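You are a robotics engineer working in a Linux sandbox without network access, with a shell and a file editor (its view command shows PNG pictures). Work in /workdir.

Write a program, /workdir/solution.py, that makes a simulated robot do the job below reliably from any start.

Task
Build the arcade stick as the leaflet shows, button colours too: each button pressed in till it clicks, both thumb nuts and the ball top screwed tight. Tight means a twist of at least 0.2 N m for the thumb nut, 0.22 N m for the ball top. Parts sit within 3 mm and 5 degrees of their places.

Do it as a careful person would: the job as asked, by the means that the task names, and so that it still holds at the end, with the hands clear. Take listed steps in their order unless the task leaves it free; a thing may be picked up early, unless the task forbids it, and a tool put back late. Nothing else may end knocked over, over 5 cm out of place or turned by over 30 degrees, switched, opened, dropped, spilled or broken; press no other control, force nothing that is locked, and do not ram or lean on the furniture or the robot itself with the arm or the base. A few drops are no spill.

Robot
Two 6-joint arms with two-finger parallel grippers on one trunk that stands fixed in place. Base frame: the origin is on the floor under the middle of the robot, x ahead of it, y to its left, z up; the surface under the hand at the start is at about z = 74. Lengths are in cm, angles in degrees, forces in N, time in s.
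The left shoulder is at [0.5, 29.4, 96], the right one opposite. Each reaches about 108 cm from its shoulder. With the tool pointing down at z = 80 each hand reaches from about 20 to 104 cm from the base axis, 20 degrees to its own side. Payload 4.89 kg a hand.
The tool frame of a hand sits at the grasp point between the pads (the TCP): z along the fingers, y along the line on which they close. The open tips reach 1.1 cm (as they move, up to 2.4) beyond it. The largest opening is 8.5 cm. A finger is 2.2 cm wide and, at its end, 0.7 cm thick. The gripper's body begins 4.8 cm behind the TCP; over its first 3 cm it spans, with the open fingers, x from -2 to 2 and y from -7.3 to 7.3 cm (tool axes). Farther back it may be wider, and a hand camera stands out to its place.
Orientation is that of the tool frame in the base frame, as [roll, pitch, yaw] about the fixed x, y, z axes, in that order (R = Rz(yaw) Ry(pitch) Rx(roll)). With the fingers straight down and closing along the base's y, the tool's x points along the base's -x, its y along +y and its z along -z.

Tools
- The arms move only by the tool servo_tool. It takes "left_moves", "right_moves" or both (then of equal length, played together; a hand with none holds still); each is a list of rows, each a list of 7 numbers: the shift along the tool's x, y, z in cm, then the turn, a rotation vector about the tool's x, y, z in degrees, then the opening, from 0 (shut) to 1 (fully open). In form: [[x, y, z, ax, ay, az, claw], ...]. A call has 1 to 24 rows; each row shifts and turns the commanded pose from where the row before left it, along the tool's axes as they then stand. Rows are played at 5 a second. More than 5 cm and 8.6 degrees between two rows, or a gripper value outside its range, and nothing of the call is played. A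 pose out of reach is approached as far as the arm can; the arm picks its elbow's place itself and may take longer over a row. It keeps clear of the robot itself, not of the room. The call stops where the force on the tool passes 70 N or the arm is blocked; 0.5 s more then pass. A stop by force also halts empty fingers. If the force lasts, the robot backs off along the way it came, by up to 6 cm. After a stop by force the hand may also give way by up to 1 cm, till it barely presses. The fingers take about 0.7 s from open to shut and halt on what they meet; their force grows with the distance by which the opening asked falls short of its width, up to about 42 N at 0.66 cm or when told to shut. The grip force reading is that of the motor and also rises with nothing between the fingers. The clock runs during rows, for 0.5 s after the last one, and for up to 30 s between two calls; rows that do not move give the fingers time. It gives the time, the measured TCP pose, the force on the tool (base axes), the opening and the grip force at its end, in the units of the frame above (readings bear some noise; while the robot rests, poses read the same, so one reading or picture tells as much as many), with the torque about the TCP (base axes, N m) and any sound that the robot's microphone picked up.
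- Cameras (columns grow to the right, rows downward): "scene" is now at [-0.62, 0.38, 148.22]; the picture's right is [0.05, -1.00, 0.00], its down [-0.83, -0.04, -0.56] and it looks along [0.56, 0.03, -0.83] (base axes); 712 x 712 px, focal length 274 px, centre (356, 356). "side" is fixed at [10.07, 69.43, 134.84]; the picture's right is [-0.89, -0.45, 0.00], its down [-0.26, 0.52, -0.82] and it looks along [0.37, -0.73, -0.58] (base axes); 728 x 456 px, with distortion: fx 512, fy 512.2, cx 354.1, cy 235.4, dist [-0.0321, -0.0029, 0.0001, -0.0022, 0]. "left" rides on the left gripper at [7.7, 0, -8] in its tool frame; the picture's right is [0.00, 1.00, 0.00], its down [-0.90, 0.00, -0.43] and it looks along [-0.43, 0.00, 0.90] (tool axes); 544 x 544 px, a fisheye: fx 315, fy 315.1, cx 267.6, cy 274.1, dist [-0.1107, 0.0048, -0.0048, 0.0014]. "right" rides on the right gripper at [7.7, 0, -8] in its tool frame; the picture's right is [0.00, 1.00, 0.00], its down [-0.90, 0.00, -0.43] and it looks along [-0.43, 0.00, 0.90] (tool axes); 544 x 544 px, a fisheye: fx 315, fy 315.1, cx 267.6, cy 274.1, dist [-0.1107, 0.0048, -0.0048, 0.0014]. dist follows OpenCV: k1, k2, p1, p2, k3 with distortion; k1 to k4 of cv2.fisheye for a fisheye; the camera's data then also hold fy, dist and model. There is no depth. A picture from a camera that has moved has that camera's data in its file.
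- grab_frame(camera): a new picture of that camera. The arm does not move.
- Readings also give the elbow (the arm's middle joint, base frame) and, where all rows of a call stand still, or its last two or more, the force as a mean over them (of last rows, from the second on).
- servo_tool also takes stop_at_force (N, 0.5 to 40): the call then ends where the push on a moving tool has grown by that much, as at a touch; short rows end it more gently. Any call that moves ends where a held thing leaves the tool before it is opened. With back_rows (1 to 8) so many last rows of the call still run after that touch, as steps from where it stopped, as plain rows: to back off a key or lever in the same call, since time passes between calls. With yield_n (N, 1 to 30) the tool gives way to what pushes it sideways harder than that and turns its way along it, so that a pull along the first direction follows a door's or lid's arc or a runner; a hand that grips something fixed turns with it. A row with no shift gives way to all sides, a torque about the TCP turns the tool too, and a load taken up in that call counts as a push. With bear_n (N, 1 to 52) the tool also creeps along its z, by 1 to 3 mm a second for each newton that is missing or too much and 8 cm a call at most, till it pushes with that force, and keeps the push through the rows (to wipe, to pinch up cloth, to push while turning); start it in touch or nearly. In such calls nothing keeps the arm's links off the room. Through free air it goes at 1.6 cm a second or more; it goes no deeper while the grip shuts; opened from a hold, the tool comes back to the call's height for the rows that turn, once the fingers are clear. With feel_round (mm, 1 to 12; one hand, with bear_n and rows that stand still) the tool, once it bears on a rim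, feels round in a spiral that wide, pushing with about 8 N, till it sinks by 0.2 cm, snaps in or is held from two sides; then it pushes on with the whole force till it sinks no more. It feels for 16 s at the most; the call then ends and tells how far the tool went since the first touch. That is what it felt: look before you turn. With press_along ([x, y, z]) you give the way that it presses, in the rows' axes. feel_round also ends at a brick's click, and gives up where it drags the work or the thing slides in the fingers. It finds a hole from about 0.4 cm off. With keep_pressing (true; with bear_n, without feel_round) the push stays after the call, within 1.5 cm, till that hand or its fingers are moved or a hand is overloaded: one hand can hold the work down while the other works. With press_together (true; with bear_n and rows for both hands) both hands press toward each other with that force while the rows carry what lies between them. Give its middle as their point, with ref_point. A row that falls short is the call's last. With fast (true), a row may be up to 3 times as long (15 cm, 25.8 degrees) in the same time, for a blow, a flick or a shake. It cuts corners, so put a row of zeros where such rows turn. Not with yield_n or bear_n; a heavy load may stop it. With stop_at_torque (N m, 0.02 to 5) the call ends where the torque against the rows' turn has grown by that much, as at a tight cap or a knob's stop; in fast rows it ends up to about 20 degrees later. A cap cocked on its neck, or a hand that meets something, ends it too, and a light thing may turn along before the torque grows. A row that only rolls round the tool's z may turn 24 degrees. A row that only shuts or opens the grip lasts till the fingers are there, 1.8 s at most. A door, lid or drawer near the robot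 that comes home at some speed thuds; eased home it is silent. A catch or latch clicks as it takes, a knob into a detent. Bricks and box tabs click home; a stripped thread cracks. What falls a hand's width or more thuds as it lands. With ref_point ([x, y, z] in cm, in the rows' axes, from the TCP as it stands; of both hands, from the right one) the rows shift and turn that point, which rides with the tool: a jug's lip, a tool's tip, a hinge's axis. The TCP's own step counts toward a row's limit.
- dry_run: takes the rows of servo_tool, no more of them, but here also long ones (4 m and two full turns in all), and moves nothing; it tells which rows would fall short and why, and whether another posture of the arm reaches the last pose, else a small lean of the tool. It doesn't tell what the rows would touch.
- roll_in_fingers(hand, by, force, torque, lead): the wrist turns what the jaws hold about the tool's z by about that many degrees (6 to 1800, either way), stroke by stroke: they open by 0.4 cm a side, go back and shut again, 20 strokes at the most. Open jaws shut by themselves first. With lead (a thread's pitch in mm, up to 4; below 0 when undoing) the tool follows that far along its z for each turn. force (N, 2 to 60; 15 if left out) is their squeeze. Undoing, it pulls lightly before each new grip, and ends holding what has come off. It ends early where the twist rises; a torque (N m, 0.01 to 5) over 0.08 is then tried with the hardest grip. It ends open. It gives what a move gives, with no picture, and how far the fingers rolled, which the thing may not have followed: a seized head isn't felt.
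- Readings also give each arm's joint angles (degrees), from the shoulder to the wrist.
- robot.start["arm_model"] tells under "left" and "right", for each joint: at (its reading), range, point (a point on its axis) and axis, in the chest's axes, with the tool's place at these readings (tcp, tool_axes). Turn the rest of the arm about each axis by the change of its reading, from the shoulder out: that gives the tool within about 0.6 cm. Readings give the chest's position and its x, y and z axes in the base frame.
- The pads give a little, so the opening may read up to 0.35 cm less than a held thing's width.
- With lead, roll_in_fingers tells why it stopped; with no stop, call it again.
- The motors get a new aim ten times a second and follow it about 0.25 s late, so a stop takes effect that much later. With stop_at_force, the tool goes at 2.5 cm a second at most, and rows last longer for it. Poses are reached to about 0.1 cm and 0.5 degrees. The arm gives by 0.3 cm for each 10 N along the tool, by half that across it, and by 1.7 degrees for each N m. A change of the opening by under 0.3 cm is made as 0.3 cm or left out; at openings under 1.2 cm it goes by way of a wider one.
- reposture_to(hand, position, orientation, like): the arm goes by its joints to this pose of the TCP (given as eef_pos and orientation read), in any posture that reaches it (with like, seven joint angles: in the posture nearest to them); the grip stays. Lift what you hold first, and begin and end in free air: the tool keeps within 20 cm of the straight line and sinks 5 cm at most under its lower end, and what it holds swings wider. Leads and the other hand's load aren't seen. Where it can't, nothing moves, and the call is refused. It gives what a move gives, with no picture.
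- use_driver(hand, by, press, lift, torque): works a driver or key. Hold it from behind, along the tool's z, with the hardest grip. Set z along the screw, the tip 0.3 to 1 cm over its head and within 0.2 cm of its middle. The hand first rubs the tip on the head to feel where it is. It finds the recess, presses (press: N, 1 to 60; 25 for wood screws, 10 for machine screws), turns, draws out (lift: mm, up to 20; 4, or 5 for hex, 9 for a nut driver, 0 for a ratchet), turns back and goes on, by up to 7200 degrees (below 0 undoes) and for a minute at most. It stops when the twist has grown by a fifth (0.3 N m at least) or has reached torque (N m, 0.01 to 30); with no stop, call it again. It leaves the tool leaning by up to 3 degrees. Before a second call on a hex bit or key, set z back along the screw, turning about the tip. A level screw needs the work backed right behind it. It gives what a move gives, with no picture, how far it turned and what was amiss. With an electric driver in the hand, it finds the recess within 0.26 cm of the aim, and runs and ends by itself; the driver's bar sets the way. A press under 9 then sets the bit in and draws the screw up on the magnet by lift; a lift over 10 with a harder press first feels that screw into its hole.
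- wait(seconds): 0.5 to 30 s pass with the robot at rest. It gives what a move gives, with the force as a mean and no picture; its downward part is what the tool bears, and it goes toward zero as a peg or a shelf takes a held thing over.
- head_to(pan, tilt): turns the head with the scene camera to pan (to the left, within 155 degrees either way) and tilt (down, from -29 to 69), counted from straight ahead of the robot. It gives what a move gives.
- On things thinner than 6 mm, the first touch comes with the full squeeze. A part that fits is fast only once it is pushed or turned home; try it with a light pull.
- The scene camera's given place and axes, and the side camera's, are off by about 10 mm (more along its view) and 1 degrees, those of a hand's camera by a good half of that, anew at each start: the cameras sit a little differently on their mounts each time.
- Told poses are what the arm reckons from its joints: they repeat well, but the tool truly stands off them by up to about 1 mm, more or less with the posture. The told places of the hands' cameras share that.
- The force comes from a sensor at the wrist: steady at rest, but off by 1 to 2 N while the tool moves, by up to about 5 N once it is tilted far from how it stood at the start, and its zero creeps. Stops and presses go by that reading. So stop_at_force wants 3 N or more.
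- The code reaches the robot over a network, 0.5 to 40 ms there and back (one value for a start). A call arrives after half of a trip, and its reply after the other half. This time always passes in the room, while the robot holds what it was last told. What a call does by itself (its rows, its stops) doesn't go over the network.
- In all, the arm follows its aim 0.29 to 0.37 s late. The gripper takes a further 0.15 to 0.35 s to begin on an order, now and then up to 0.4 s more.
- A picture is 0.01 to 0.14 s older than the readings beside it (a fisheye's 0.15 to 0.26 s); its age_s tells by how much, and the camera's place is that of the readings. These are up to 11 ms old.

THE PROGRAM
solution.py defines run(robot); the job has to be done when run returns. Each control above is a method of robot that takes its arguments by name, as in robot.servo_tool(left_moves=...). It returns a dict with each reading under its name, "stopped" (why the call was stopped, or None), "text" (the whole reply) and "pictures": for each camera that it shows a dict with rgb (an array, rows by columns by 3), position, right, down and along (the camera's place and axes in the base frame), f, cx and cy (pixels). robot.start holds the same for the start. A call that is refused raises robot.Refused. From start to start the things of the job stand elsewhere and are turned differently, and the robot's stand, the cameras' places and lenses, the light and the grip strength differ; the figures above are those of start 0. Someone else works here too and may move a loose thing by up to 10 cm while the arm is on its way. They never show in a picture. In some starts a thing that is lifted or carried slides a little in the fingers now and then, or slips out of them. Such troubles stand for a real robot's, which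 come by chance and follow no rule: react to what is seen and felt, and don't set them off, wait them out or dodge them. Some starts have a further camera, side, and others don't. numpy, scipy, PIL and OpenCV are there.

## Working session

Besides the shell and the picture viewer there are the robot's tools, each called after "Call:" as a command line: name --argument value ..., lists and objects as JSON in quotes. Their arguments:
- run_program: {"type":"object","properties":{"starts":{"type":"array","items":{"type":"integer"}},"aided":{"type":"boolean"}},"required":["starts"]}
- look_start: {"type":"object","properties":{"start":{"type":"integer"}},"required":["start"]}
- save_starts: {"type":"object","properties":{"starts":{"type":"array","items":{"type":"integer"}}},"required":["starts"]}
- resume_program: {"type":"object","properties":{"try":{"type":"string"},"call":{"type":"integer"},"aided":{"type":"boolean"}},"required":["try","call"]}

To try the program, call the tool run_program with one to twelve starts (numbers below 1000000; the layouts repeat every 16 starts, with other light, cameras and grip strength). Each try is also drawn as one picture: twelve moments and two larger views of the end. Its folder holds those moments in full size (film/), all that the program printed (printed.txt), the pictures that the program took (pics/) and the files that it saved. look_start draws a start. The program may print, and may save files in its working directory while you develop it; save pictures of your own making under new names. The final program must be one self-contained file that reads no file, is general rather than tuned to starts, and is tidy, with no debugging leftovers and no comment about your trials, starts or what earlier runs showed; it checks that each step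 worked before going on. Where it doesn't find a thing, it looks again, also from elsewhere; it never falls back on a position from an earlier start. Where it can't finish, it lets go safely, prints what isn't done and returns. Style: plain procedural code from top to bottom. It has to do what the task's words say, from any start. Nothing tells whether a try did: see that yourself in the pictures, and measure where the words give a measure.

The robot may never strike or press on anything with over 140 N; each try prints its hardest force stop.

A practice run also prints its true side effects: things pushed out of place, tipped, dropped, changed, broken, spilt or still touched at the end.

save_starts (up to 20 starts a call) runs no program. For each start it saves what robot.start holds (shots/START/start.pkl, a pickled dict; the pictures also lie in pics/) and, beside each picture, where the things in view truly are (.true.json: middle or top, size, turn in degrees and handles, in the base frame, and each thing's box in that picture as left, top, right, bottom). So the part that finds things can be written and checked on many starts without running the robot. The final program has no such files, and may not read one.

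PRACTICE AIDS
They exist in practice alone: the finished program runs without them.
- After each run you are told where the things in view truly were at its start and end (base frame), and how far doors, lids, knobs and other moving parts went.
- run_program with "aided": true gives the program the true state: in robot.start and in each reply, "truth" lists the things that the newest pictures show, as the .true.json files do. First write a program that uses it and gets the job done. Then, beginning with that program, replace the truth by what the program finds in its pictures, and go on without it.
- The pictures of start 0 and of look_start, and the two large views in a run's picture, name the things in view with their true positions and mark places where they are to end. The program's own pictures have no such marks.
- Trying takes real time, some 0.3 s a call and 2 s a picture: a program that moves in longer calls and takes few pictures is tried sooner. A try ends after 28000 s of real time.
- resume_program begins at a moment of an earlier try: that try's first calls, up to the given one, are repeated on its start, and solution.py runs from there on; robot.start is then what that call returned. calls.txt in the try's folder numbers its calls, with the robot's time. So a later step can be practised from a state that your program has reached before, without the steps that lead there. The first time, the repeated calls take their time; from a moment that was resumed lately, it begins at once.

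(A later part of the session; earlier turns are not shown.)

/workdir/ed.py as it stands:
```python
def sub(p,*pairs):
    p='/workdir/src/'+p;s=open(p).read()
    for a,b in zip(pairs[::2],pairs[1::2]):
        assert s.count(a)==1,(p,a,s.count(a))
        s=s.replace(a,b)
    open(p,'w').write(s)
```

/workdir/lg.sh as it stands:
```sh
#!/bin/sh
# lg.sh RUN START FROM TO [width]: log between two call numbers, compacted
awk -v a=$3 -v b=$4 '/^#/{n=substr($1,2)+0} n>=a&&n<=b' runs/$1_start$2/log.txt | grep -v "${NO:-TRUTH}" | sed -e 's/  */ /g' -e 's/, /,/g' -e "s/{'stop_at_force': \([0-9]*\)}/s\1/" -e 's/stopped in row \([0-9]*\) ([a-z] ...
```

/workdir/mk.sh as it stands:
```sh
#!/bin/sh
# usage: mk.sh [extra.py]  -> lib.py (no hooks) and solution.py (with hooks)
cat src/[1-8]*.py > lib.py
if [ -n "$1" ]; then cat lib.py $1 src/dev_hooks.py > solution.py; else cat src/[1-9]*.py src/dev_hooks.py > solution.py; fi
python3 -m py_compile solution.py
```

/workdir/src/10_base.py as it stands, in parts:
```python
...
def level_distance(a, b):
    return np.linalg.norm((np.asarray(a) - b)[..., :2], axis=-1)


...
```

Call:
run_program --starts '[48,50,52,56,58,60,61,63]' --aided true

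```text
start 48: the program ran to its end; ended at 192 s after 117 calls; force stops 0; side effects: none; picture: runs/012_start48/film.png
truly, at the start (base frame, cm): encoder board middle [40.0, 3.5, 75.2], turned -90.0 degrees; lever unit middle [34.6, 13.3, 78.6], turned -5.0 degrees; top panel middle [51.5, 30.5, 76.6], turned 0.0 degrees; shaft sleeve middle [44.1, -3.2, 76.2], turned 37.0 degrees; dust washer middle [44.2, -26.5, 75.7], turned -90.0 degrees; thumb nut middle [43.8, -20.5, 75.3], turned -55.0 degrees; thumb nut middle [36.4, -7.7, 75.3], turned -123.0 degrees; ball top middle [35.3, -17.8, 76.3], turned -64.0 degrees; blue arcade button middle [56.6, -20.0, 76.0], turned -90.0 degrees; blue arcade button middle [47.3, -31.7, 76.0], turned 79.0 degrees; red arcade button middle [62.8, -13.5, 76.0], turned -90.0 degrees; red arcade button middle [50.4, -20.0, 76.0], turned -90.0 degrees; yellow arcade button middle [72.2, -23.4, 75.4], turned -12.0 degrees; yellow arcade button middle [48.1, -12.9, 76.0], turned -173.0 degrees; green arcade button middle [56.6, -26.5, 76.0], turned -90.0 degrees; green arcade button middle [62.8, -20.0, 76.0], turned -90.0 degrees
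truly, at the end (base frame, cm): encoder board middle [56.0, 1.0, 76.4], turned -90.0 degrees; lever unit middle [55.5, 12.5, 79.3], turned 0.0 degrees; top panel middle [56.0, 5.0, 79.5], turned -90.0 degrees; shaft sleeve middle [44.1, -3.2, 76.2], turned 37.0 degrees; dust washer middle [44.2, -26.5, 75.7], turned -90.0 degrees; thumb nut middle [43.8, -20.5, 75.3], turned -55.0 degrees; thumb nut middle [36.4, -7.7, 75.3], turned -123.0 degrees; ball top middle [35.3, -17.8, 76.3], turned -64.0 degrees; blue arcade button middle [56.6, -20.0, 76.0], turned -90.0 degrees; blue arcade button middle [47.3, -31.7, 76.0], turned 79.0 degrees; red arcade button middle [62.8, -13.5, 76.0], turned -90.0 degrees; red arcade button middle [50.4, -20.0, 76.0], turned -90.0 degrees; yellow arcade button middle [72.2, -23.4, 75.4], turned -12.0 degrees; yellow arcade button middle [48.1, -12.9, 76.0], turned -173.0 degrees; green arcade button middle [56.6, -26.5, 76.0], turned -90.0 degrees; green arcade button middle [62.8, -20.0, 76.0], turned -90.0 degrees
[#117] CRASH ValueError('operands could not be broadcast together with shapes (3,) (2,) ')
[#117] cpu 11 s, real 274 s

start 50: the program ran to its end; ended at 185 s after 115 calls; force stops 0; side effects: none; picture: runs/012_start50/film.png
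truly, at the start (base frame, cm): encoder board middle [43.5, 9.0, 75.2], turned -110.0 degrees; lever unit middle [43.3, 21.3, 78.6], turned 75.0 degrees; top panel middle [51.5, 35.5, 76.6], turned 0.0 degrees; shaft sleeve middle [31.9, -12.0, 74.6], turned -86.0 degrees; dust washer middle [44.2, -21.5, 75.7], turned -90.0 degrees; thumb nut middle [32.9, -6.3, 75.0], turned 36.0 degrees; thumb nut middle [37.0, -1.0, 75.3], turned -90.0 degrees; ball top middle [34.4, -20.1, 76.3], turned -110.0 degrees; blue arcade button middle [45.4, -15.0, 76.0], turned 88.0 degrees; blue arcade button middle [41.9, -31.2, 75.7], turned 172.0 degrees; red arcade button middle [60.9, -11.7, 76.0], turned 163.0 degrees; red arcade button middle [34.7, 6.2, 76.0], turned -167.0 degrees; yellow arcade button middle [68.8, -28.0, 75.6], turned -125.0 degrees; yellow arcade button middle [48.6, -6.8, 76.0], turned -95.0 degrees; green arcade button middle [56.6, -18.8, 76.0], turned -15.0 degrees; green arcade button middle [54.0, -12.8, 76.0], turned -117.0 degrees
truly, at the end (base frame, cm): encoder board middle [56.0, 6.0, 76.4], turned -90.0 degrees; lever unit middle [55.4, 17.5, 79.3], turned 89.0 degrees; top panel middle [56.0, 10.0, 79.5], turned -90.0 degrees; shaft sleeve middle [31.9, -12.0, 74.6], turned -86.0 degrees; dust washer middle [44.2, -21.5, 75.7], turned -90.0 degrees; thumb nut middle [32.9, -6.3, 75.0], turned 35.0 degrees; thumb nut middle [37.0, -1.0, 75.3], turned -90.0 degrees; ball top middle [34.4, -20.1, 76.3], turned -110.0 degrees; blue arcade button middle [45.4, -15.0, 76.0], turned 88.0 degrees; blue arcade button middle [41.9, -31.2, 75.7], turned 172.0 degrees; red arcade button middle [60.9, -11.7, 76.0], turned 163.0 degrees; red arcade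 button middle [34.7, 6.2, 76.0], turned -167.0 degrees; yellow arcade button middle [68.8, -28.0, 75.6], turned -125.0 degrees; yellow arcade button middle [48.6, -6.8, 76.0], turned -95.0 degrees; green arcade button middle [56.6, -18.8, 76.0], turned -15.0 degrees; green arcade button middle [54.0, -12.8, 76.0], turned -117.0 degrees
[#115] CRASH ValueError('operands could not be broadcast together with shapes (3,) (2,) ')
[#115] cpu 11 s, real 274 s

start 52: the program ran to its end; ended at 165 s after 113 calls; force stops 0; side effects: none; picture: runs/012_start52/film.png
truly, at the start (base frame, cm): encoder board middle [40.0, 3.5, 75.2], turned -90.0 degrees; lever unit middle [43.5, 11.8, 78.6], turned -9.0 degrees; top panel middle [51.5, 30.5, 76.6], turned 0.0 degrees; shaft sleeve middle [35.7, -0.8, 76.2], turned -177.0 degrees; dust washer middle [44.2, -26.5, 75.7], turned -90.0 degrees; thumb nut middle [45.1, -0.3, 75.3], turned -160.0 degrees; thumb nut middle [32.9, -5.5, 75.0], turned -67.0 degrees; ball top middle [34.0, -21.3, 76.3], turned -63.0 degrees; blue arcade button middle [56.6, -20.0, 76.0], turned -90.0 degrees; blue arcade button middle [50.4, -26.5, 76.0], turned -90.0 degrees; red arcade button middle [64.8, -12.0, 76.0], turned 148.0 degrees; red arcade button middle [50.4, -20.0, 76.0], turned -90.0 degrees; yellow arcade button middle [63.7, -32.2, 76.0], turned -14.0 degrees; yellow arcade button middle [50.4, -13.5, 76.0], turned -90.0 degrees; green arcade button middle [56.6, -26.5, 76.0], turned -90.0 degrees; green arcade button middle [34.7, -15.4, 76.0], turned 162.0 degrees
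truly, at the end (base frame, cm): encoder board middle [56.0, 1.0, 76.4], turned -90.0 degrees; lever unit middle [55.5, 12.5, 79.3], turned 0.0 degrees; top panel middle [56.0, 5.0, 79.5], turned -90.0 degrees; shaft sleeve middle [35.7, -0.8, 76.2], turned -177.0 degrees; dust washer middle [44.2, -26.5, 75.7], turned -90.0 degrees; thumb nut middle [45.1, -0.3, 75.3], turned -160.0 degrees; thumb nut middle [32.9, -5.5, 75.0], turned -67.0 degrees; ball top middle [34.0, -21.3, 76.3], turned -63.0 degrees; blue arcade button middle [56.6, -20.0, 76.0], turned -90.0 degrees; blue arcade button middle [50.4, -26.5, 76.0], turned -90.0 degrees; red arcade button middle [64.8, -12.0, 76.0], turned 148.0 degrees; red arcade button middle [50.4, -20.0, 76.0], turned -90.0 degrees; yellow arcade button middle [63.7, -32.2, 76.0], turned -14.0 degrees; yellow arcade button middle [50.4, -13.5, 76.0], turned -90.0 degrees; green arcade button middle [56.6, -26.5, 76.0], turned -90.0 degrees; green arcade button middle [34.7, -15.4, 76.0], turned 162.0 degrees
[#113] CRASH ValueError('operands could not be broadcast together with shapes (3,) (2,) ')
[#113] cpu 10 s, real 239 s

start 56: the program ran to its end; ended at 176 s after 118 calls; force stops 0; side effects: none; picture: runs/012_start56/film.png
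truly, at the start (base frame, cm): encoder board middle [30.3, 7.1, 75.2], turned 96.0 degrees; lever unit middle [25.6, 22.2, 78.6], turned -33.0 degrees; top panel middle [41.5, 35.5, 76.6], turned 0.0 degrees; shaft sleeve middle [58.2, -0.1, 74.6], turned -100.0 degrees; dust washer middle [34.2, -21.5, 75.7], turned -90.0 degrees; thumb nut middle [40.5, -5.6, 75.3], turned -41.0 degrees; thumb nut middle [29.0, -0.3, 75.3], turned -161.0 degrees; ball top middle [24.7, -12.3, 76.3], turned 135.0 degrees; blue arcade button middle [46.6, -15.0, 76.0], turned -90.0 degrees; blue arcade button middle [23.7, -21.8, 76.0], turned 103.0 degrees; red arcade button middle [40.8, -11.3, 76.0], turned 101.0 degrees; red arcade button middle [40.8, -16.4, 76.0], turned -176.0 degrees; yellow arcade button middle [55.4, -21.6, 76.0], turned 145.0 degrees; yellow arcade button middle [22.5, 7.2, 75.8], turned 95.0 degrees; green arcade button middle [46.6, -21.5, 76.0], turned -90.0 degrees; green arcade button middle [57.5, -15.4, 75.8], turned 165.0 degrees
truly, at the end (base frame, cm): encoder board middle [46.0, 6.0, 76.4], turned -90.0 degrees; lever unit middle [45.5, 17.5, 79.3], turned 0.0 degrees; top panel middle [46.0, 10.0, 79.5], turned -90.0 degrees; shaft sleeve middle [58.2, -0.1, 74.6], turned -100.0 degrees; dust washer middle [34.2, -21.5, 75.7], turned -90.0 degrees; thumb nut middle [40.5, -5.6, 75.3], turned -41.0 degrees; thumb nut middle [29.0, -0.3, 75.3], turned -161.0 degrees; ball top middle [24.7, -12.3, 76.3], turned 135.0 degrees; blue arcade button middle [46.6, -15.0, 76.0], turned -90.0 degrees; blue arcade button middle [23.7, -21.8, 76.0], turned 103.0 degrees; red arcade button middle [40.8, -11.3, 76.0], turned 101.0 degrees; red arcade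 button middle [40.8, -16.4, 76.0], turned -176.0 degrees; yellow arcade button middle [55.4, -21.6, 76.0], turned 145.0 degrees; yellow arcade button middle [22.5, 7.2, 75.8], turned 95.0 degrees; green arcade button middle [46.6, -21.5, 76.0], turned -90.0 degrees; green arcade button middle [57.5, -15.4, 75.8], turned 166.0 degrees
[#118] CRASH ValueError('operands could not be broadcast together with shapes (3,) (2,) ')
[#118] cpu 12 s, real 257 s

start 58: the program ran to its end; ended at 194 s after 121 calls; force stops 0; side effects: none; picture: runs/012_start58/film.png
truly, at the start (base frame, cm): encoder board middle [30.0, 8.5, 75.2], turned -90.0 degrees; lever unit middle [26.1, 17.5, 78.6], turned -31.0 degrees; top panel middle [41.5, 35.5, 76.6], turned 0.0 degrees; shaft sleeve middle [25.8, 8.2, 76.2], turned -32.0 degrees; dust washer middle [34.2, -21.5, 75.7], turned -90.0 degrees; thumb nut middle [22.6, -4.8, 74.9], turned -149.0 degrees; thumb nut middle [27.8, -4.2, 75.3], turned -123.0 degrees; ball top middle [28.0, -15.0, 76.6], turned -90.0 degrees; blue arcade button middle [46.6, -15.0, 76.0], turned -90.0 degrees; blue arcade button middle [46.9, -29.6, 76.0], turned 13.0 degrees; red arcade button middle [51.7, -9.2, 76.0], turned -47.0 degrees; red arcade button middle [40.4, -15.0, 76.0], turned -90.0 degrees; yellow arcade button middle [62.1, -20.1, 75.4], turned -180.0 degrees; yellow arcade button middle [40.4, -8.5, 76.0], turned -90.0 degrees; green arcade button middle [46.6, -21.5, 76.0], turned -90.0 degrees; green arcade button middle [52.8, -15.0, 76.0], turned -90.0 degrees
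truly, at the end (base frame, cm): encoder board middle [45.9, 6.0, 76.4], turned -90.0 degrees; lever unit middle [45.4, 17.5, 79.3], turned -1.0 degrees; top panel middle [45.9, 10.0, 79.5], turned -90.0 degrees; shaft sleeve middle [25.8, 8.2, 76.2], turned -32.0 degrees; dust washer middle [34.2, -21.5, 75.7], turned -90.0 degrees; thumb nut middle [22.6, -4.8, 74.9], turned -150.0 degrees; thumb nut middle [27.8, -4.2, 75.3], turned -123.0 degrees; ball top middle [28.0, -15.0, 76.6], turned -90.0 degrees; blue arcade button middle [46.6, -15.0, 76.0], turned -90.0 degrees; blue arcade button middle [46.9, -29.6, 76.0], turned 13.0 degrees; red arcade button middle [51.7, -9.2, 76.0], turned -47.0 degrees; red arcade button middle [40.4, -15.0, 76.0], turned -90.0 degrees; yellow arcade button middle [62.1, -20.1, 75.4], turned -180.0 degrees; yellow arcade button middle [40.4, -8.5, 76.0], turned -90.0 degrees; green arcade button middle [46.6, -21.5, 76.0], turned -90.0 degrees; green arcade button middle [52.8, -15.0, 76.0], turned -90.0 degrees
[#121] CRASH ValueError('operands could not be broadcast together with shapes (3,) (2,) ')
[#121] cpu 14 s, real 274 s

start 60: the program ran to its end; ended at 191 s after 116 calls; force stops 0; side effects: none; picture: runs/012_start60/film.png
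truly, at the start (base frame, cm): encoder board middle [40.0, 8.5, 75.2], turned -90.0 degrees; lever unit middle [37.0, 18.3, 78.6], turned -69.0 degrees; top panel middle [51.5, 35.5, 76.6], turned 0.0 degrees; shaft sleeve middle [32.8, 9.4, 75.6], turned 115.0 degrees; dust washer middle [44.2, -21.5, 75.7], turned -90.0 degrees; thumb nut middle [33.0, -7.5, 75.0], turned 164.0 degrees; thumb nut middle [38.8, 1.5, 75.3], turned 175.0 degrees; ball top middle [34.8, -13.1, 76.3], turned -109.0 degrees; blue arcade button middle [56.6, -15.0, 76.0], turned -90.0 degrees; blue arcade button middle [31.2, -20.0, 75.6], turned -96.0 degrees; red arcade button middle [64.3, -6.0, 76.0], turned 156.0 degrees; red arcade button middle [50.4, -15.0, 76.0], turned -90.0 degrees; yellow arcade button middle [72.3, -21.0, 75.4], turned -122.0 degrees; yellow arcade button middle [49.8, -6.6, 76.0], turned -99.0 degrees; green arcade button middle [56.6, -21.5, 76.0], turned -90.0 degrees; green arcade button middle [65.7, -13.0, 76.0], turned 60.0 degrees
truly, at the end (base frame, cm): encoder board middle [56.0, 6.0, 76.4], turned -90.0 degrees; lever unit middle [55.5, 17.5, 79.3], turned -91.0 degrees; top panel middle [56.0, 10.0, 79.5], turned -90.0 degrees; shaft sleeve middle [32.8, 9.4, 75.6], turned 115.0 degrees; dust washer middle [44.2, -21.5, 75.7], turned -90.0 degrees; thumb nut middle [32.9, -7.5, 75.0], turned 163.0 degrees; thumb nut middle [38.8, 1.5, 75.3], turned 175.0 degrees; ball top middle [34.8, -13.1, 76.3], turned -109.0 degrees; blue arcade button middle [56.6, -15.0, 76.0], turned -90.0 degrees; blue arcade button middle [31.2, -20.0, 75.6], turned -96.0 degrees; red arcade button middle [64.3, -6.0, 76.0], turned 156.0 degrees; red arcade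 button middle [50.4, -15.0, 76.0], turned -90.0 degrees; yellow arcade button middle [72.3, -21.0, 75.4], turned -122.0 degrees; yellow arcade button middle [49.8, -6.6, 76.0], turned -99.0 degrees; green arcade button middle [56.6, -21.5, 76.0], turned -90.0 degrees; green arcade button middle [65.7, -13.0, 76.0], turned 60.0 degrees
[#116] CRASH ValueError('operands could not be broadcast together with shapes (3,) (2,) ')
[#116] cpu 11 s, real 272 s

start 61: the program ran to its end; ended at 169 s after 115 calls; force stops 0; side effects: none; picture: runs/012_start61/film.png
truly, at the start (base frame, cm): encoder board middle [30.0, 8.5, 75.2], turned -90.0 degrees; lever unit middle [32.9, 17.5, 78.6], turned -173.0 degrees; top panel middle [41.5, 35.5, 76.6], turned 0.0 degrees; shaft sleeve middle [42.5, -4.4, 76.2], turned -175.0 degrees; dust washer middle [34.2, -21.5, 75.7], turned -90.0 degrees; thumb nut middle [35.0, 1.1, 75.3], turned -110.0 degrees; thumb nut middle [39.3, -9.6, 75.3], turned -80.0 degrees; ball top middle [23.7, 6.9, 76.3], turned -14.0 degrees; blue arcade button middle [49.5, -15.4, 76.0], turned -60.0 degrees; blue arcade button middle [26.1, -24.8, 76.0], turned -131.0 degrees; red arcade button middle [52.8, -8.5, 76.0], turned -90.0 degrees; red arcade button middle [25.0, -8.1, 76.0], turned -8.0 degrees; yellow arcade button middle [52.4, -29.4, 76.0], turned 147.0 degrees; yellow arcade button middle [34.4, -5.1, 76.0], turned 176.0 degrees; green arcade button middle [46.6, -21.5, 76.0], turned -90.0 degrees; green arcade button middle [57.7, -16.6, 75.7], turned 1.0 degrees
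truly, at the end (base frame, cm): encoder board middle [46.0, 6.0, 76.4], turned -89.0 degrees; lever unit middle [45.5, 17.5, 79.3], turned 180.0 degrees; top panel middle [46.0, 10.0, 79.5], turned -90.0 degrees; shaft sleeve middle [42.5, -4.4, 76.2], turned -175.0 degrees; dust washer middle [34.2, -21.5, 75.7], turned -90.0 degrees; thumb nut middle [35.0, 1.1, 75.3], turned -110.0 degrees; thumb nut middle [39.3, -9.6, 75.3], turned -80.0 degrees; ball top middle [23.7, 6.9, 76.3], turned -14.0 degrees; blue arcade button middle [49.5, -15.4, 76.0], turned -60.0 degrees; blue arcade button middle [26.1, -24.8, 76.0], turned -131.0 degrees; red arcade button middle [52.8, -8.5, 76.0], turned -90.0 degrees; red arcade button middle [25.0, -8.1, 76.0], turned -8.0 degrees; yellow arcade button middle [52.4, -29.4, 76.0], turned 147.0 degrees; yellow arcade button middle [34.4, -5.1, 76.0], turned 176.0 degrees; green arcade button middle [46.6, -21.5, 76.0], turned -90.0 degrees; green arcade button middle [57.7, -16.6, 75.7], turned 1.0 degrees
[#115] CRASH ValueError('operands could not be broadcast together with shapes (3,) (2,) ')
[#115] cpu 11 s, real 235 s

start 63: the program ran to its end; ended at 202 s after 124 calls; force stops 0; side effects: none; picture: runs/012_start63/film.png
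truly, at the start (base frame, cm): encoder board middle [35.5, 5.7, 75.2], turned 109.0 degrees; lever unit middle [35.0, 20.8, 78.6], turned -35.0 degrees; top panel middle [51.5, 35.5, 76.6], turned 0.0 degrees; shaft sleeve middle [45.8, -11.0, 76.2], turned 8.0 degrees; dust washer middle [44.2, -21.5, 75.7], turned -90.0 degrees; thumb nut middle [39.3, -16.8, 75.3], turned 131.0 degrees; thumb nut middle [45.4, 6.8, 75.3], turned -178.0 degrees; ball top middle [44.8, -6.7, 76.3], turned -101.0 degrees; blue arcade button middle [56.6, -15.0, 76.0], turned -90.0 degrees; blue arcade button middle [37.0, -24.7, 76.0], turned 152.0 degrees; red arcade button middle [64.8, -6.7, 76.0], turned 38.0 degrees; red arcade button middle [50.4, -15.0, 76.0], turned -90.0 degrees; yellow arcade button middle [64.1, -28.7, 76.0], turned -98.0 degrees; yellow arcade button middle [50.4, -8.5, 76.0], turned -90.0 degrees; green arcade button middle [56.6, -21.5, 76.0], turned -90.0 degrees; green arcade button middle [62.8, -15.0, 76.0], turned -90.0 degrees
truly, at the end (base frame, cm): encoder board middle [56.0, 6.0, 76.4], turned -90.0 degrees; lever unit middle [55.5, 17.5, 79.3], turned 0.0 degrees; top panel middle [56.0, 10.1, 79.5], turned -90.0 degrees; shaft sleeve middle [45.8, -11.0, 76.2], turned 8.0 degrees; dust washer middle [44.2, -21.5, 75.7], turned -90.0 degrees; thumb nut middle [39.3, -16.8, 75.3], turned 131.0 degrees; thumb nut middle [45.4, 6.8, 75.3], turned -178.0 degrees; ball top middle [44.8, -6.7, 76.3], turned -101.0 degrees; blue arcade button middle [56.6, -15.0, 76.0], turned -90.0 degrees; blue arcade button middle [37.0, -24.7, 76.0], turned 152.0 degrees; red arcade button middle [64.8, -6.7, 76.0], turned 38.0 degrees; red arcade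 button middle [50.4, -15.0, 76.0], turned -90.0 degrees; yellow arcade button middle [64.1, -28.7, 76.0], turned -98.0 degrees; yellow arcade button middle [50.4, -8.5, 76.0], turned -90.0 degrees; green arcade button middle [56.6, -21.5, 76.0], turned -90.0 degrees; green arcade button middle [62.8, -15.0, 76.0], turned -90.0 degrees
[#124] CRASH ValueError('operands could not be broadcast together with shapes (3,) (2,) ')
[#124] cpu 14 s, real 298 s
```

```bash
cd /workdir && cat > tmp/e1.py <<'EOF'
from ed import sub
sub('10_base.py', 'np.linalg.norm((np.asarray(a) - b)[..., :2], axis=-1)', 'np.linalg.norm(np.asarray(a)[..., :2] - np.asarray(b)[..., :2], axis=-1)')
EOF
PYTHONPATH=. python3 tmp/e1.py && ./mk.sh; grep -h "fit_held\|= insert\|!!!!" runs/012_start*/log.txt | cut -c1-170 | grep -v "cpu\|CRASH" | sed 's/  */ /g' | head -70
```

```text
 = fit_held <see_held_flat [55.51, 12.72, 80.57] rv[0.8, 0.1, 89.7] sup 0.90 n85 d[0.07, 0.11, -0.01] 0.1s
 = fit_held <see_held_flat [55.41, 12.51, 80.34] rv[0.2, 0.0, 89.7] sup 0.89 n84 d[-0.01, 0.0, -0.0] 0.1s
 = insert <mount_in_case 78.38 goal 78.05 enough 78.60 0.0s
 = fit_held <see_held_flat [55.74, 1.01, 78.0] rv[0.2, 0.3, -90.2] sup 0.77 n124 d[-0.1, -0.03, -0.03] 0.1s
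 = fit_held <see_held_flat [55.94, 1.04, 77.9] rv[0.2, 0.3, -90.3] sup 0.75 n121 d[0.01, 0.01, -0.01] 0.1s
 = insert <mount_in_case 75.95 goal 75.60 enough 76.15 0.0s
 = insert <mount_panel 79.62 goal 79.35 enough 79.90 0.0s
 = fit_held <see_held_flat [55.4, 17.27, 80.67] rv[0.3, 0.4, 90.3] sup 0.85 n81 d[-0.01, -0.07, 0.01] 0.1s
 = fit_held <see_held_flat [55.38, 17.35, 80.42] rv[-0.0, 0.0, 90.3] sup 0.84 n80 d[-0.01, 0.01, -0.01] 0.1s
 = insert <mount_in_case 78.40 goal 78.11 enough 78.66 0.0s
 = fit_held <see_held_flat [55.92, 5.96, 78.21] rv[-0.2, -0.0, -89.5] sup 0.77 n126 d[-0.07, -0.01, 0.04] 0.1s
 = fit_held <see_held_flat [55.91, 5.9, 78.02] rv[-0.3, 0.0, -89.4] sup 0.73 n126 d[-0.02, 0.05, -0.02] 0.1s
 = insert <mount_in_case 75.94 goal 75.63 enough 76.18 0.0s
 = insert <mount_panel 79.70 goal 79.38 enough 79.93 0.0s
 = fit_held <see_held_flat [55.57, 12.57, 80.6] rv[-1.6, -0.0, -179.7] sup 0.90 n85 d[0.12, 0.09, -0.03] 0.1s
 = fit_held <see_held_flat [55.59, 12.57, 80.39] rv[0.1, -0.2, 179.8] sup 0.89 n84 d[-0.01, 0.01, -0.02] 0.1s
 = insert <mount_in_case 78.45 goal 78.05 enough 78.60 0.0s
 = fit_held <see_held_flat [56.03, 1.04, 78.12] rv[0.2, 0.5, -90.0] sup 0.88 n145 d[-0.0, 0.01, -0.02] 0.1s
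 = fit_held <see_held_flat [56.07, 1.01, 77.92] rv[-0.1, 0.1, -90.0] sup 0.88 n144 d[0.02, -0.06, 0.01] 0.1s
 = insert <mount_in_case 75.97 goal 75.64 enough 76.19 0.0s
 = insert <mount_panel 79.65 goal 79.35 enough 79.90 0.0s
 = fit_held <see_held_flat [45.65, 17.69, 80.73] rv[0.5, 0.4, 90.6] sup 0.87 n82 d[0.11, 0.06, 0.03] 0.1s
 = fit_held <see_held_flat [45.43, 17.67, 80.35] rv[0.3, -0.1, 90.6] sup 0.86 n81 d[0.02, 0.0, 0.01] 0.1s
 = insert <mount_in_case 78.45 goal 78.10 enough 78.65 0.0s
 = fit_held <see_held_flat [46.03, 6.29, 78.1] rv[-0.3, 0.5, -89.9] sup 0.73 n115 d[-0.04, 0.13, -0.07] 0.0s
 = fit_held <see_held_flat [46.07, 6.15, 77.9] rv[-0.2, 0.0, -89.4] sup 0.78 n123 d[-0.03, 0.06, -0.03] 0.1s
 = insert <mount_in_case 75.94 goal 75.65 enough 76.20 0.0s
 = insert <mount_panel 79.75 goal 79.41 enough 79.96 0.0s
 = fit_held <see_held_flat [45.57, 17.61, 80.67] rv[0.6, 0.3, 90.1] sup 0.88 n84 d[0.08, 0.07, -0.01] 0.1s
 = fit_held <see_held_flat [45.37, 17.56, 80.33] rv[0.3, -0.3, 90.1] sup 0.86 n82 d[0.01, -0.02, 0.0] 0.1s
 = insert <mount_in_case 78.41 goal 78.08 enough 78.63 0.0s
 = fit_held <see_held_flat [45.82, 6.02, 78.15] rv[0.6, 0.1, -90.0] sup 0.73 n114 d[-0.07, -0.08, -0.02] 0.1s
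 = fit_held <see_held_flat [45.9, 6.01, 77.97] rv[-0.0, -0.0, -90.0] sup 0.70 n110 d[0.03, 0.04, -0.02] 0.0s
 = insert <mount_in_case 75.88 goal 75.64 enough 76.19 0.0s
 = insert <mount_panel 79.66 goal 79.39 enough 79.94 0.0s
 = fit_held <see_held_flat [55.45, 17.73, 80.53] rv[-0.0, 1.1, 0.4] sup 0.94 n89 d[0.12, 0.09, -0.05] 0.0s
 = fit_held <see_held_flat [55.34, 17.59, 80.31] rv[0.2, 0.1, 0.4] sup 0.93 n88 d[-0.02, 0.01, -0.01] 0.1s
 = insert <mount_in_case 78.27 goal 78.06 enough 78.61 0.0s
 = fit_held <see_held_flat [55.91, 6.11, 78.13] rv[0.1, 0.6, -89.5] sup 0.82 n129 d[-0.07, -0.0, -0.01] 0.1s
 = fit_held <see_held_flat [55.83, 6.06, 77.91] rv[0.3, -0.2, -89.6] sup 0.78 n123 d[0.02, -0.04, 0.01] 0.1s
 = insert <mount_in_case 75.95 goal 75.60 enough 76.15 0.0s
 = insert <mount_panel 79.66 goal 79.34 enough 79.89 0.0s
 = fit_held <see_held_flat [45.56, 17.58, 80.61] rv[0.1, 0.8, 0.4] sup 0.89 n84 d[0.09, 0.05, -0.04] 0.0s
 = fit_held <see_held_flat [45.55, 17.57, 80.35] rv[0.2, 0.2, -0.1] sup 0.89 n84 d[-0.0, -0.01, -0.02] 0.1s
 = insert <mount_in_case 78.41 goal 78.05 enough 78.60 0.0s
 = fit_held <see_held_flat [46.07, 6.14, 77.98] rv[0.4, 0.5, -90.4] sup 0.75 n133 d[0.01, 0.05, -0.03] 0.1s
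 = fit_held <see_held_flat [46.01, 5.99, 77.89] rv[-0.1, 0.1, -90.0] sup 0.73 n130 d[-0.01, -0.06, 0.0] 0.1s
 = insert <mount_in_case 75.98 goal 75.62 enough 76.17 0.0s
 = insert <mount_panel 79.65 goal 79.37 enough 79.92 0.0s
 = fit_held <see_held_flat [55.44, 17.5, 80.75] rv[1.1, 0.3, 179.8] sup 0.85 n81 d[0.07, -0.09, 0.06] 0.0s
 = fit_held <see_held_flat [55.41, 17.51, 80.39] rv[-0.1, -0.3, -179.9] sup 0.84 n80 d[-0.0, 0.02, -0.02] 0.0s
 = insert <mount_in_case 78.38 goal 78.10 enough 78.65 0.0s
 = fit_held <see_held_flat [55.79, 6.03, 78.08] rv[0.3, 0.1, -90.1] sup 0.72 n109 d[-0.16, 0.0, -0.03] 0.1s
 = fit_held <see_held_flat [55.87, 6.03, 77.95] rv[-0.3, -0.2, -89.4] sup 0.75 n120 d[0.0, -0.01, -0.01] 0.1s
 = insert <mount_in_case 75.95 goal 75.66 enough 76.21 0.0s
 = insert <mount_panel 79.76 goal 79.41 enough 79.96 0.0s
```

Call:
run_program --starts '[48,50,60]' --aided true

```text
start 48: the program ran to its end; ended at 1376 s after 484 calls; force stops 0; side effects: none; picture: runs/013_start48/film.png
truly, at the start (base frame, cm): encoder board middle [40.0, 3.5, 75.2], turned -90.0 degrees; lever unit middle [34.6, 13.3, 78.6], turned -5.0 degrees; top panel middle [51.5, 30.5, 76.6], turned 0.0 degrees; shaft sleeve middle [44.1, -3.2, 76.2], turned 37.0 degrees; dust washer middle [44.2, -26.5, 75.7], turned -90.0 degrees; thumb nut middle [43.8, -20.5, 75.3], turned -55.0 degrees; thumb nut middle [36.4, -7.7, 75.3], turned -123.0 degrees; ball top middle [35.3, -17.8, 76.3], turned -64.0 degrees; blue arcade button middle [56.6, -20.0, 76.0], turned -90.0 degrees; blue arcade button middle [47.3, -31.7, 76.0], turned 79.0 degrees; red arcade button middle [62.8, -13.5, 76.0], turned -90.0 degrees; red arcade button middle [50.4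, -20.0, 76.0], turned -90.0 degrees; yellow arcade button middle [72.2, -23.4, 75.4], turned -12.0 degrees; yellow arcade button middle [48.1, -12.9, 76.0], turned -173.0 degrees; green arcade button middle [56.6, -26.5, 76.0], turned -90.0 degrees; green arcade button middle [62.8, -20.0, 76.0], turned -90.0 degrees
truly, at the end (base frame, cm): encoder board middle [56.0, 1.0, 76.4], turned -90.0 degrees; lever unit middle [55.5, 12.5, 79.3], turned 91.0 degrees; top panel middle [56.0, 5.0, 79.5], turned -90.0 degrees; shaft sleeve middle [55.5, 12.5, 80.8], turned 17.0 degrees; dust washer middle [55.4, 12.5, 79.8], turned -91.0 degrees; thumb nut middle [62.3, -5.8, 80.4], turned -116.0 degrees; thumb nut middle [49.7, 15.8, 80.4], turned 179.0 degrees; ball top middle [55.5, 12.5, 84.0], turned 56.0 degrees; blue arcade button middle [52.1, 6.8, 79.1], turned -102.0 degrees; blue arcade button middle [56.0, 6.8, 79.1], turned 158.0 degrees; red arcade button middle [53.5, 3.0, 79.1], turned -47.0 degrees; red arcade button middle [57.4, 3.0, 79.1], turned -98.0 degrees; yellow arcade button middle [53.5, -0.8, 79.1], turned -10.0 degrees; yellow arcade button middle [57.4, -0.8, 79.1], turned 155.0 degrees; green arcade button middle [52.6, -4.6, 79.1], turned -91.0 degrees; green arcade button middle [56.5, -4.6, 79.1], turned -99.0 degrees
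[#34] lever unit: the lever unit slipped out of the fingers
[#234] blue button: a finger met something beside the button
[#242] blue button: a finger met something beside the button
[#250] blue button: a finger met something beside the button
[#484] The arcade stick is built.
[#484] cpu 69 s, real 2241 s

start 50: the program ran to its end; ended at 1274 s after 557 calls; force stops 0; side effects: none; picture: runs/013_start50/film.png
truly, at the start (base frame, cm): encoder board middle [43.5, 9.0, 75.2], turned -110.0 degrees; lever unit middle [43.3, 21.3, 78.6], turned 75.0 degrees; top panel middle [51.5, 35.5, 76.6], turned 0.0 degrees; shaft sleeve middle [31.9, -12.0, 74.6], turned -86.0 degrees; dust washer middle [44.2, -21.5, 75.7], turned -90.0 degrees; thumb nut middle [32.9, -6.3, 75.0], turned 36.0 degrees; thumb nut middle [37.0, -1.0, 75.3], turned -90.0 degrees; ball top middle [34.4, -20.1, 76.3], turned -110.0 degrees; blue arcade button middle [45.4, -15.0, 76.0], turned 88.0 degrees; blue arcade button middle [41.9, -31.2, 75.7], turned 172.0 degrees; red arcade button middle [60.9, -11.7, 76.0], turned 163.0 degrees; red arcade button middle [34.7, 6.2, 76.0], turned -167.0 degrees; yellow arcade button middle [68.8, -28.0, 75.6], turned -125.0 degrees; yellow arcade button middle [48.6, -6.8, 76.0], turned -95.0 degrees; green arcade button middle [56.6, -18.8, 76.0], turned -15.0 degrees; green arcade button middle [54.0, -12.8, 76.0], turned -117.0 degrees
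truly, at the end (base frame, cm): encoder board middle [56.0, 6.0, 76.4], turned -90.0 degrees; lever unit middle [55.5, 17.5, 79.3], turned 90.0 degrees; top panel middle [56.0, 10.0, 79.5], turned -91.0 degrees; shaft sleeve middle [31.9, -12.3, 74.6], turned -86.0 degrees; dust washer middle [44.2, -21.5, 75.7], turned -90.0 degrees; thumb nut middle [62.2, -0.8, 80.4], turned 37.0 degrees; thumb nut middle [49.7, 20.8, 80.4], turned -150.0 degrees; ball top middle [34.6, -20.0, 76.3], turned -109.0 degrees; blue arcade button middle [56.0, 11.8, 79.1], turned 63.0 degrees; blue arcade button middle [52.1, 11.8, 79.1], turned -178.0 degrees; red arcade button middle [53.4, 8.0, 79.1], turned 135.0 degrees; red arcade button middle [57.3, 7.9, 79.1], turned 143.0 degrees; yellow arcade button middle [53.4, 4.2, 79.1], turned 44.0 degrees; yellow arcade button middle [57.3, 4.1, 79.1], turned -146.0 degrees; green arcade button middle [56.5, 0.4, 79.1], turned -28.0 degrees; green arcade button middle [52.6, 0.4, 79.1], turned -134.0 degrees
[#216] white button: the fingers did not shut on the small button
[#422] yellow button: the hand did not get to its place
[#425] While clearing the hand: the hand did not get to its place
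[#484] shaft sleeve: row 5 steps farther than a row can; nothing moved
[#485] While clearing the hand: row 5 steps farther than a row can; nothing moved
[#486] While clearing the hand: row 5 steps farther than a row can; nothing moved
[#501] shaft sleeve: row 5 steps farther than a row can; nothing moved
[#502] While clearing the hand: row 5 steps farther than a row can; nothing moved
[#503] While clearing the hand: row 5 steps farther than a row can; nothing moved
[#518] shaft sleeve: row 5 steps farther than a row can; nothing moved
[#519] While clearing the hand: row 5 steps farther than a row can; nothing moved
[#520] While clearing the hand: row 5 steps farther than a row can; nothing moved
[#535] shaft sleeve: row 5 steps farther than a row can; nothing moved
[#536] While clearing the hand: row 5 steps farther than a row can; nothing moved
[#537] While clearing the hand: row 5 steps farther than a row can; nothing moved
[#552] shaft sleeve: row 5 steps farther than a row can; nothing moved
[#553] While clearing the hand: row 5 steps farther than a row can; nothing moved
[#554] While clearing the hand: row 5 steps farther than a row can; nothing moved
[#557] Not done: shaft sleeve, dust washer, ball top, clear the way
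[#557] cpu 94 s, real 2108 s

start 60: the program ran to its end; ended at 850 s after 269 calls; force stops 0; side effects: none; picture: runs/013_start60/film.png
truly, at the start (base frame, cm): encoder board middle [40.0, 8.5, 75.2], turned -90.0 degrees; lever unit middle [37.0, 18.3, 78.6], turned -69.0 degrees; top panel middle [51.5, 35.5, 76.6], turned 0.0 degrees; shaft sleeve middle [32.8, 9.4, 75.6], turned 115.0 degrees; dust washer middle [44.2, -21.5, 75.7], turned -90.0 degrees; thumb nut middle [33.0, -7.5, 75.0], turned 164.0 degrees; thumb nut middle [38.8, 1.5, 75.3], turned 175.0 degrees; ball top middle [34.8, -13.1, 76.3], turned -109.0 degrees; blue arcade button middle [56.6, -15.0, 76.0], turned -90.0 degrees; blue arcade button middle [31.2, -20.0, 75.6], turned -96.0 degrees; red arcade button middle [64.3, -6.0, 76.0], turned 156.0 degrees; red arcade button middle [50.4, -15.0, 76.0], turned -90.0 degrees; yellow arcade button middle [72.3, -21.0, 75.4], turned -122.0 degrees; yellow arcade button middle [49.8, -6.6, 76.0], turned -99.0 degrees; green arcade button middle [56.6, -21.5, 76.0], turned -90.0 degrees; green arcade button middle [65.7, -13.0, 76.0], turned 60.0 degrees
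truly, at the end (base frame, cm): encoder board middle [55.9, 5.9, 76.4], turned -90.0 degrees; lever unit middle [55.4, 17.5, 79.3], turned -90.0 degrees; top panel middle [55.9, 9.9, 79.5], turned -90.0 degrees; shaft sleeve middle [32.8, 9.4, 75.6], turned 115.0 degrees; dust washer middle [44.2, -21.5, 75.7], turned -90.0 degrees; thumb nut middle [62.2, -0.8, 80.4], turned -177.0 degrees; thumb nut middle [49.6, 20.8, 80.4], turned 141.0 degrees; ball top middle [34.8, -13.1, 76.3], turned -109.0 degrees; blue arcade button middle [56.6, -15.0, 76.0], turned -90.0 degrees; blue arcade button middle [31.2, -20.0, 75.6], turned -96.0 degrees; red arcade button middle [64.3, -6.0, 76.0], turned 156.0 degrees; red arcade button middle [50.4, -15.0, 76.0], turned -90.0 degrees; yellow arcade button middle [72.3, -21.0, 75.4], turned -122.0 degrees; yellow arcade button middle [49.8, -6.6, 76.0], turned -99.0 degrees; green arcade button middle [56.6, -21.5, 76.0], turned -90.0 degrees; green arcade button middle [65.7, -13.0, 76.0], turned 60.0 degrees
[#230] blue button: a finger met something beside the button
[#239] blue button: a finger met something beside the button
[#248] blue button: a finger met something beside the button
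[#257] blue button: a finger met something beside the button
[#266] blue button: a finger met something beside the button
[#269] Not done: blue button, red button, yellow button, green button, blue button, red button, yellow button, green button, shaft sleeve, dust washer, ball top, clear the way
[#269] cpu 41 s, real 1450 s
```

View /workdir/runs/013_start48/film.png

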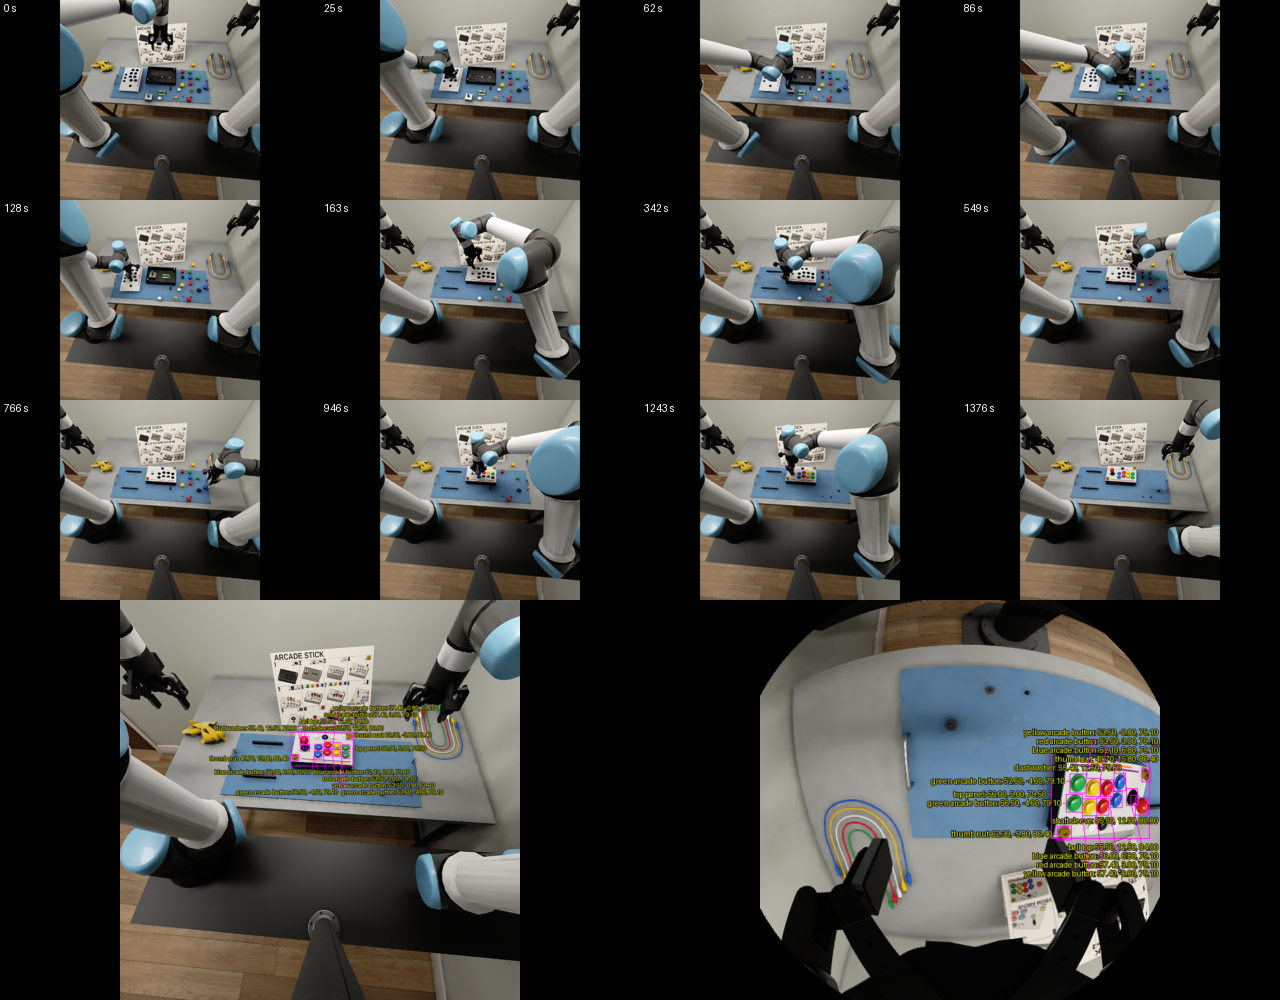

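```bash
cd /workdir; NO=XX ./lg.sh 013 48 26 42 240; echo; ./lg.sh 013 48 226 262 220
```

```text
#26 pic 10 find_in_view<mount_in_case
 = find_flat <find_in_view lever unit [34.64,13.31,77.53] rv[1.8,-0.2,174.6] sup 0.89 n96
#27 38 L move<travel<look_closely [34.61,13.27,86.58] y-170 g 8.5 0.0 
#28 pic 11 look_closely<mount_in_case
#29 41 L move<travel<look_closely [34.6,13.25,86.57] y119 g 8.5 0.1 
#30 pic 12 look_closely<mount_in_case
 = fit_flat <mount_in_case lever unit [34.57,13.3,77.69] rv[3.8,-1.6,174.7] sup 0.94 n203 d[-0.06,-0.01,0.16]
 = choose_grip <mount_in_case [34.57,13.3,78.33] rv[8.2,179.8,0.0] gap 6.7 room 2.44 cost 0.0
#31 44 L move<travel<grasp [34.58,13.31,85.5] y174 g 6.71 0.2 
#32 48 L feel_down<grasp<mount_in_case s5 [34.57,13.36,78.33] y174 g 6.71 0.1 
#33 50 L set_gap<grasp<mount_in_case [34.56,13.34,78.34] y174 g 5.26 26.7 
#34 52 L move<travel<carry [48.86,12.8,86.05] y177 g 0.31 1.9 stopped in row 9 (left hand): the held thing left the tool; the commanded pose is now the measured one
 TRUTH lever unit [41.4,12.2,78.6] y-2 t0
!!!! lever unit: the lever unit slipped out of the fingers
#35 54 L move<travel<find_in_view [48.81,12.81,87.57] y179 Tz -0.02 g 8.5 0.3 
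#36 pic 13 find_in_view<mount_in_case
 = find_flat <find_in_view lever unit [41.33,12.3,77.58] rv[-0.5,0.1,177.1] sup 1.00 n108
#37 55 L move<travel<find_in_view [41.33,12.29,87.49] y179 g 8.5 0.0 
#38 pic 14 find_in_view<mount_in_case
 = find_flat <find_in_view lever unit [41.41,12.25,77.53] rv[2.0,0.4,177.1] sup 0.85 n92
#39 57 L move<travel<look_closely [41.44,12.31,86.56] y-168 g 8.5 0.1 
#40 pic 15 look_closely<mount_in_case
#41 60 L move<travel<look_closely [41.46,12.24,86.56] y121 g 8.5 0.1 
#42 pic 16 look_closely<mount_in_case
 = fit_flat <mount_in_case lever unit [41.35,12.2,77.71] rv[4.0,-1.9,177.4] sup 0.88 n189 d[-0.06,-0.05,0.18]
 = choose_grip <mount_in_case [41.35,12.2,78.35] rv[130.0,124.5,0.0] gap 6.7 room 0.78 cost 0.0

#226 706 R feel_down<touch_height<mount_button s3 [61.79,1.05,83.12] y179 g 0.0 17.2 TOUCH11
 = touch_height <mount_button 80.70 off 0.15
#227 707 R press<mount_button {'bear_n': 14} [61.77,1.06,82.98] y179 F [-3.0,-2.3,13.9] g 0.0 17.0 heard: snap
#228 709 R move<mount_button [61.73,1.07,85.37] y179 Tz -0.02 g 0.0 19.1 
#229 712 R move<travel<look_closely [47.31,-31.86,86.59] y-149 g 8.46 0.2 
#230 pic 57 look_closely<find_round<fetch_round
#231 714 R move<travel<look_closely [47.37,-31.75,86.65] y140 g 8.5 0.0 
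#232 pic 58 look_closely<find_round<fetch_round
 = recognise <find_round want blue near [ 47.5 -31.7]: blue button [47.38,-31.7,76.05] rv[-0.0,0.0,0.0] sup 0.69 n141 tilt 0
 = choose_grip <fetch_round [47.38,-31.7,78.49] rv[15.7,-179.3,-0.0] gap 4.8 room 0.76 cost 0.0
#233 718 R move<travel<grasp [47.4,-31.66,85.69] y-169 g 4.8 0.1 
#234 722 R feel_down<grasp<fetch_round s5 [47.41,-31.67,80.29] y-169 g 4.8 0.0 TOUCH14
!!!! blue button: a finger met something beside the button
#235 723 R set_gap<release<recover [47.4,-31.67,80.28] y-169 g 5.54 0.1 
#236 724 R move<release<recover [47.4,-31.65,86.63] y-169 g 5.54 0.1 
#237 726 R move<travel<look_closely [47.42,-31.65,86.62] y-149 g 8.5 0.0 
#238 pic 59 look_closely<find_round<fetch_round
#239 729 R move<travel<look_closely [47.41,-31.65,86.62] y140 g 8.5 0.0 
#240 pic 60 look_closely<find_round<fetch_round
 = recognise <find_round want blue near [ 47.5 -31.6]: blue button [47.41,-31.71,75.97] rv[-0.0,-0.0,0.0] sup 0.65 n133 tilt 0 1.1s
 = choose_grip <fetch_round [47.41,-31.71,78.49] rv[103.2,-147.4,-0.0] gap 4.8 room 0.78 cost 0.0 1.1s
#241 735 R move<travel<grasp [47.46,-31.68,85.7] y-109 g 4.8 0.1 
#242 738 R feel_down<grasp<fetch_round s5 [47.42,-31.69,80.3] y-110 g 4.8 0.0 TOUCH14
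!!!! blue button: a finger met something beside the button
#243 739 R set_gap<release<recover [47.42,-31.69,80.3] y-110 g 5.54 0.0 
#244 741 R move<release<recover [47.39,-31.7,86.65] y-110 g 5.54 0.1 
#245 743 R move<travel<look_closely [47.4,-31.7,86.64] y-149 g 8.5 0.1 
#246 pic 61 look_closely<find_round<fetch_round
#247 745 R move<travel<look_closely [47.39,-31.7,86.63] y140 g 8.5 0.0 
#248 pic 62 look_closely<find_round<fetch_round
 = recognise <find_round want blue near [ 47.5 -31.6]: blue button [47.42,-31.71,75.96] rv[-0.0,-0.0,0.0] sup 0.65 n133 tilt 0 1.1s
 = choose_grip <fetch_round [47.42,-31.71,78.49] rv[61.6,-169.1,-0.0] gap 4.1 room 0.09 cost 0.0 1.3s
#249 751 R move<travel<grasp [47.42,-31.7,85.66] y-140 g 4.13 0.0 
#250 754 R feel_down<grasp<fetch_round s5 [47.44,-31.68,80.42] y-140 g 4.13 0.0 TOUCH13
!!!! blue button: a finger met something beside the button
#251 755 R set_gap<release<recover [47.42,-31.69,80.42] y-140 Tz -0.02 g 4.8 0.1 
#252 757 R move<release<recover [47.39,-31.68,86.62] y-140 g 4.8 0.1 
#253 758 R move<travel<look_closely [47.51,-31.65,86.69] y-149 g 8.5 0.1 
#254 pic 63 look_closely<find_round<fetch_round
#255 761 R move<travel<look_closely [47.42,-31.66,86.66] y140 g 8.5 0.0 
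#256 pic 64 look_closely<find_round<fetch_round
 = recognise <find_round want blue near [ 47.5 -31.6]: blue button [47.4,-31.71,76.02] rv[-0.0,-0.0,0.0] sup 0.68 n138 tilt 0 1.2s
 = choose_grip <fetch_round [47.4,-31.71,78.49] rv[115.7,137.9,0.0] gap 4.1 room 0.08 cost 0.0 1.4s
#257 766 R move<travel<grasp [47.35,-31.75,85.67] y100 g 4.13 0.1 
#258 769 R feel_down<grasp<fetch_round s5 [47.38,-31.77,78.54] y100 g 4.13 0.1 
#259 771 R set_gap<grasp<fetch_round [47.38,-31.76,78.48] y100 g 3.35 27.2 
#260 776 R move<travel<carry [56.08,6.89,85.35] y179 g 3.35 26.7 
#261 pic 65 line_up<mount_button
 = fit_flat <see_panel top panel [56.05,5.03,79.76] rv[0.1,-0.0,-90.6] sup 0.97 n276 d[-0.02,-0.03,0.0]
 = fit_held <line_up [56.1,6.94,82.96] rv[0.3,-0.7,-0.0] sup 0.59 n60 d[0.07,0.05,0.03]
#262 778 R move<line_up<mount_button [55.98,6.75,84.46] y179 g 3.35 26.7 
```

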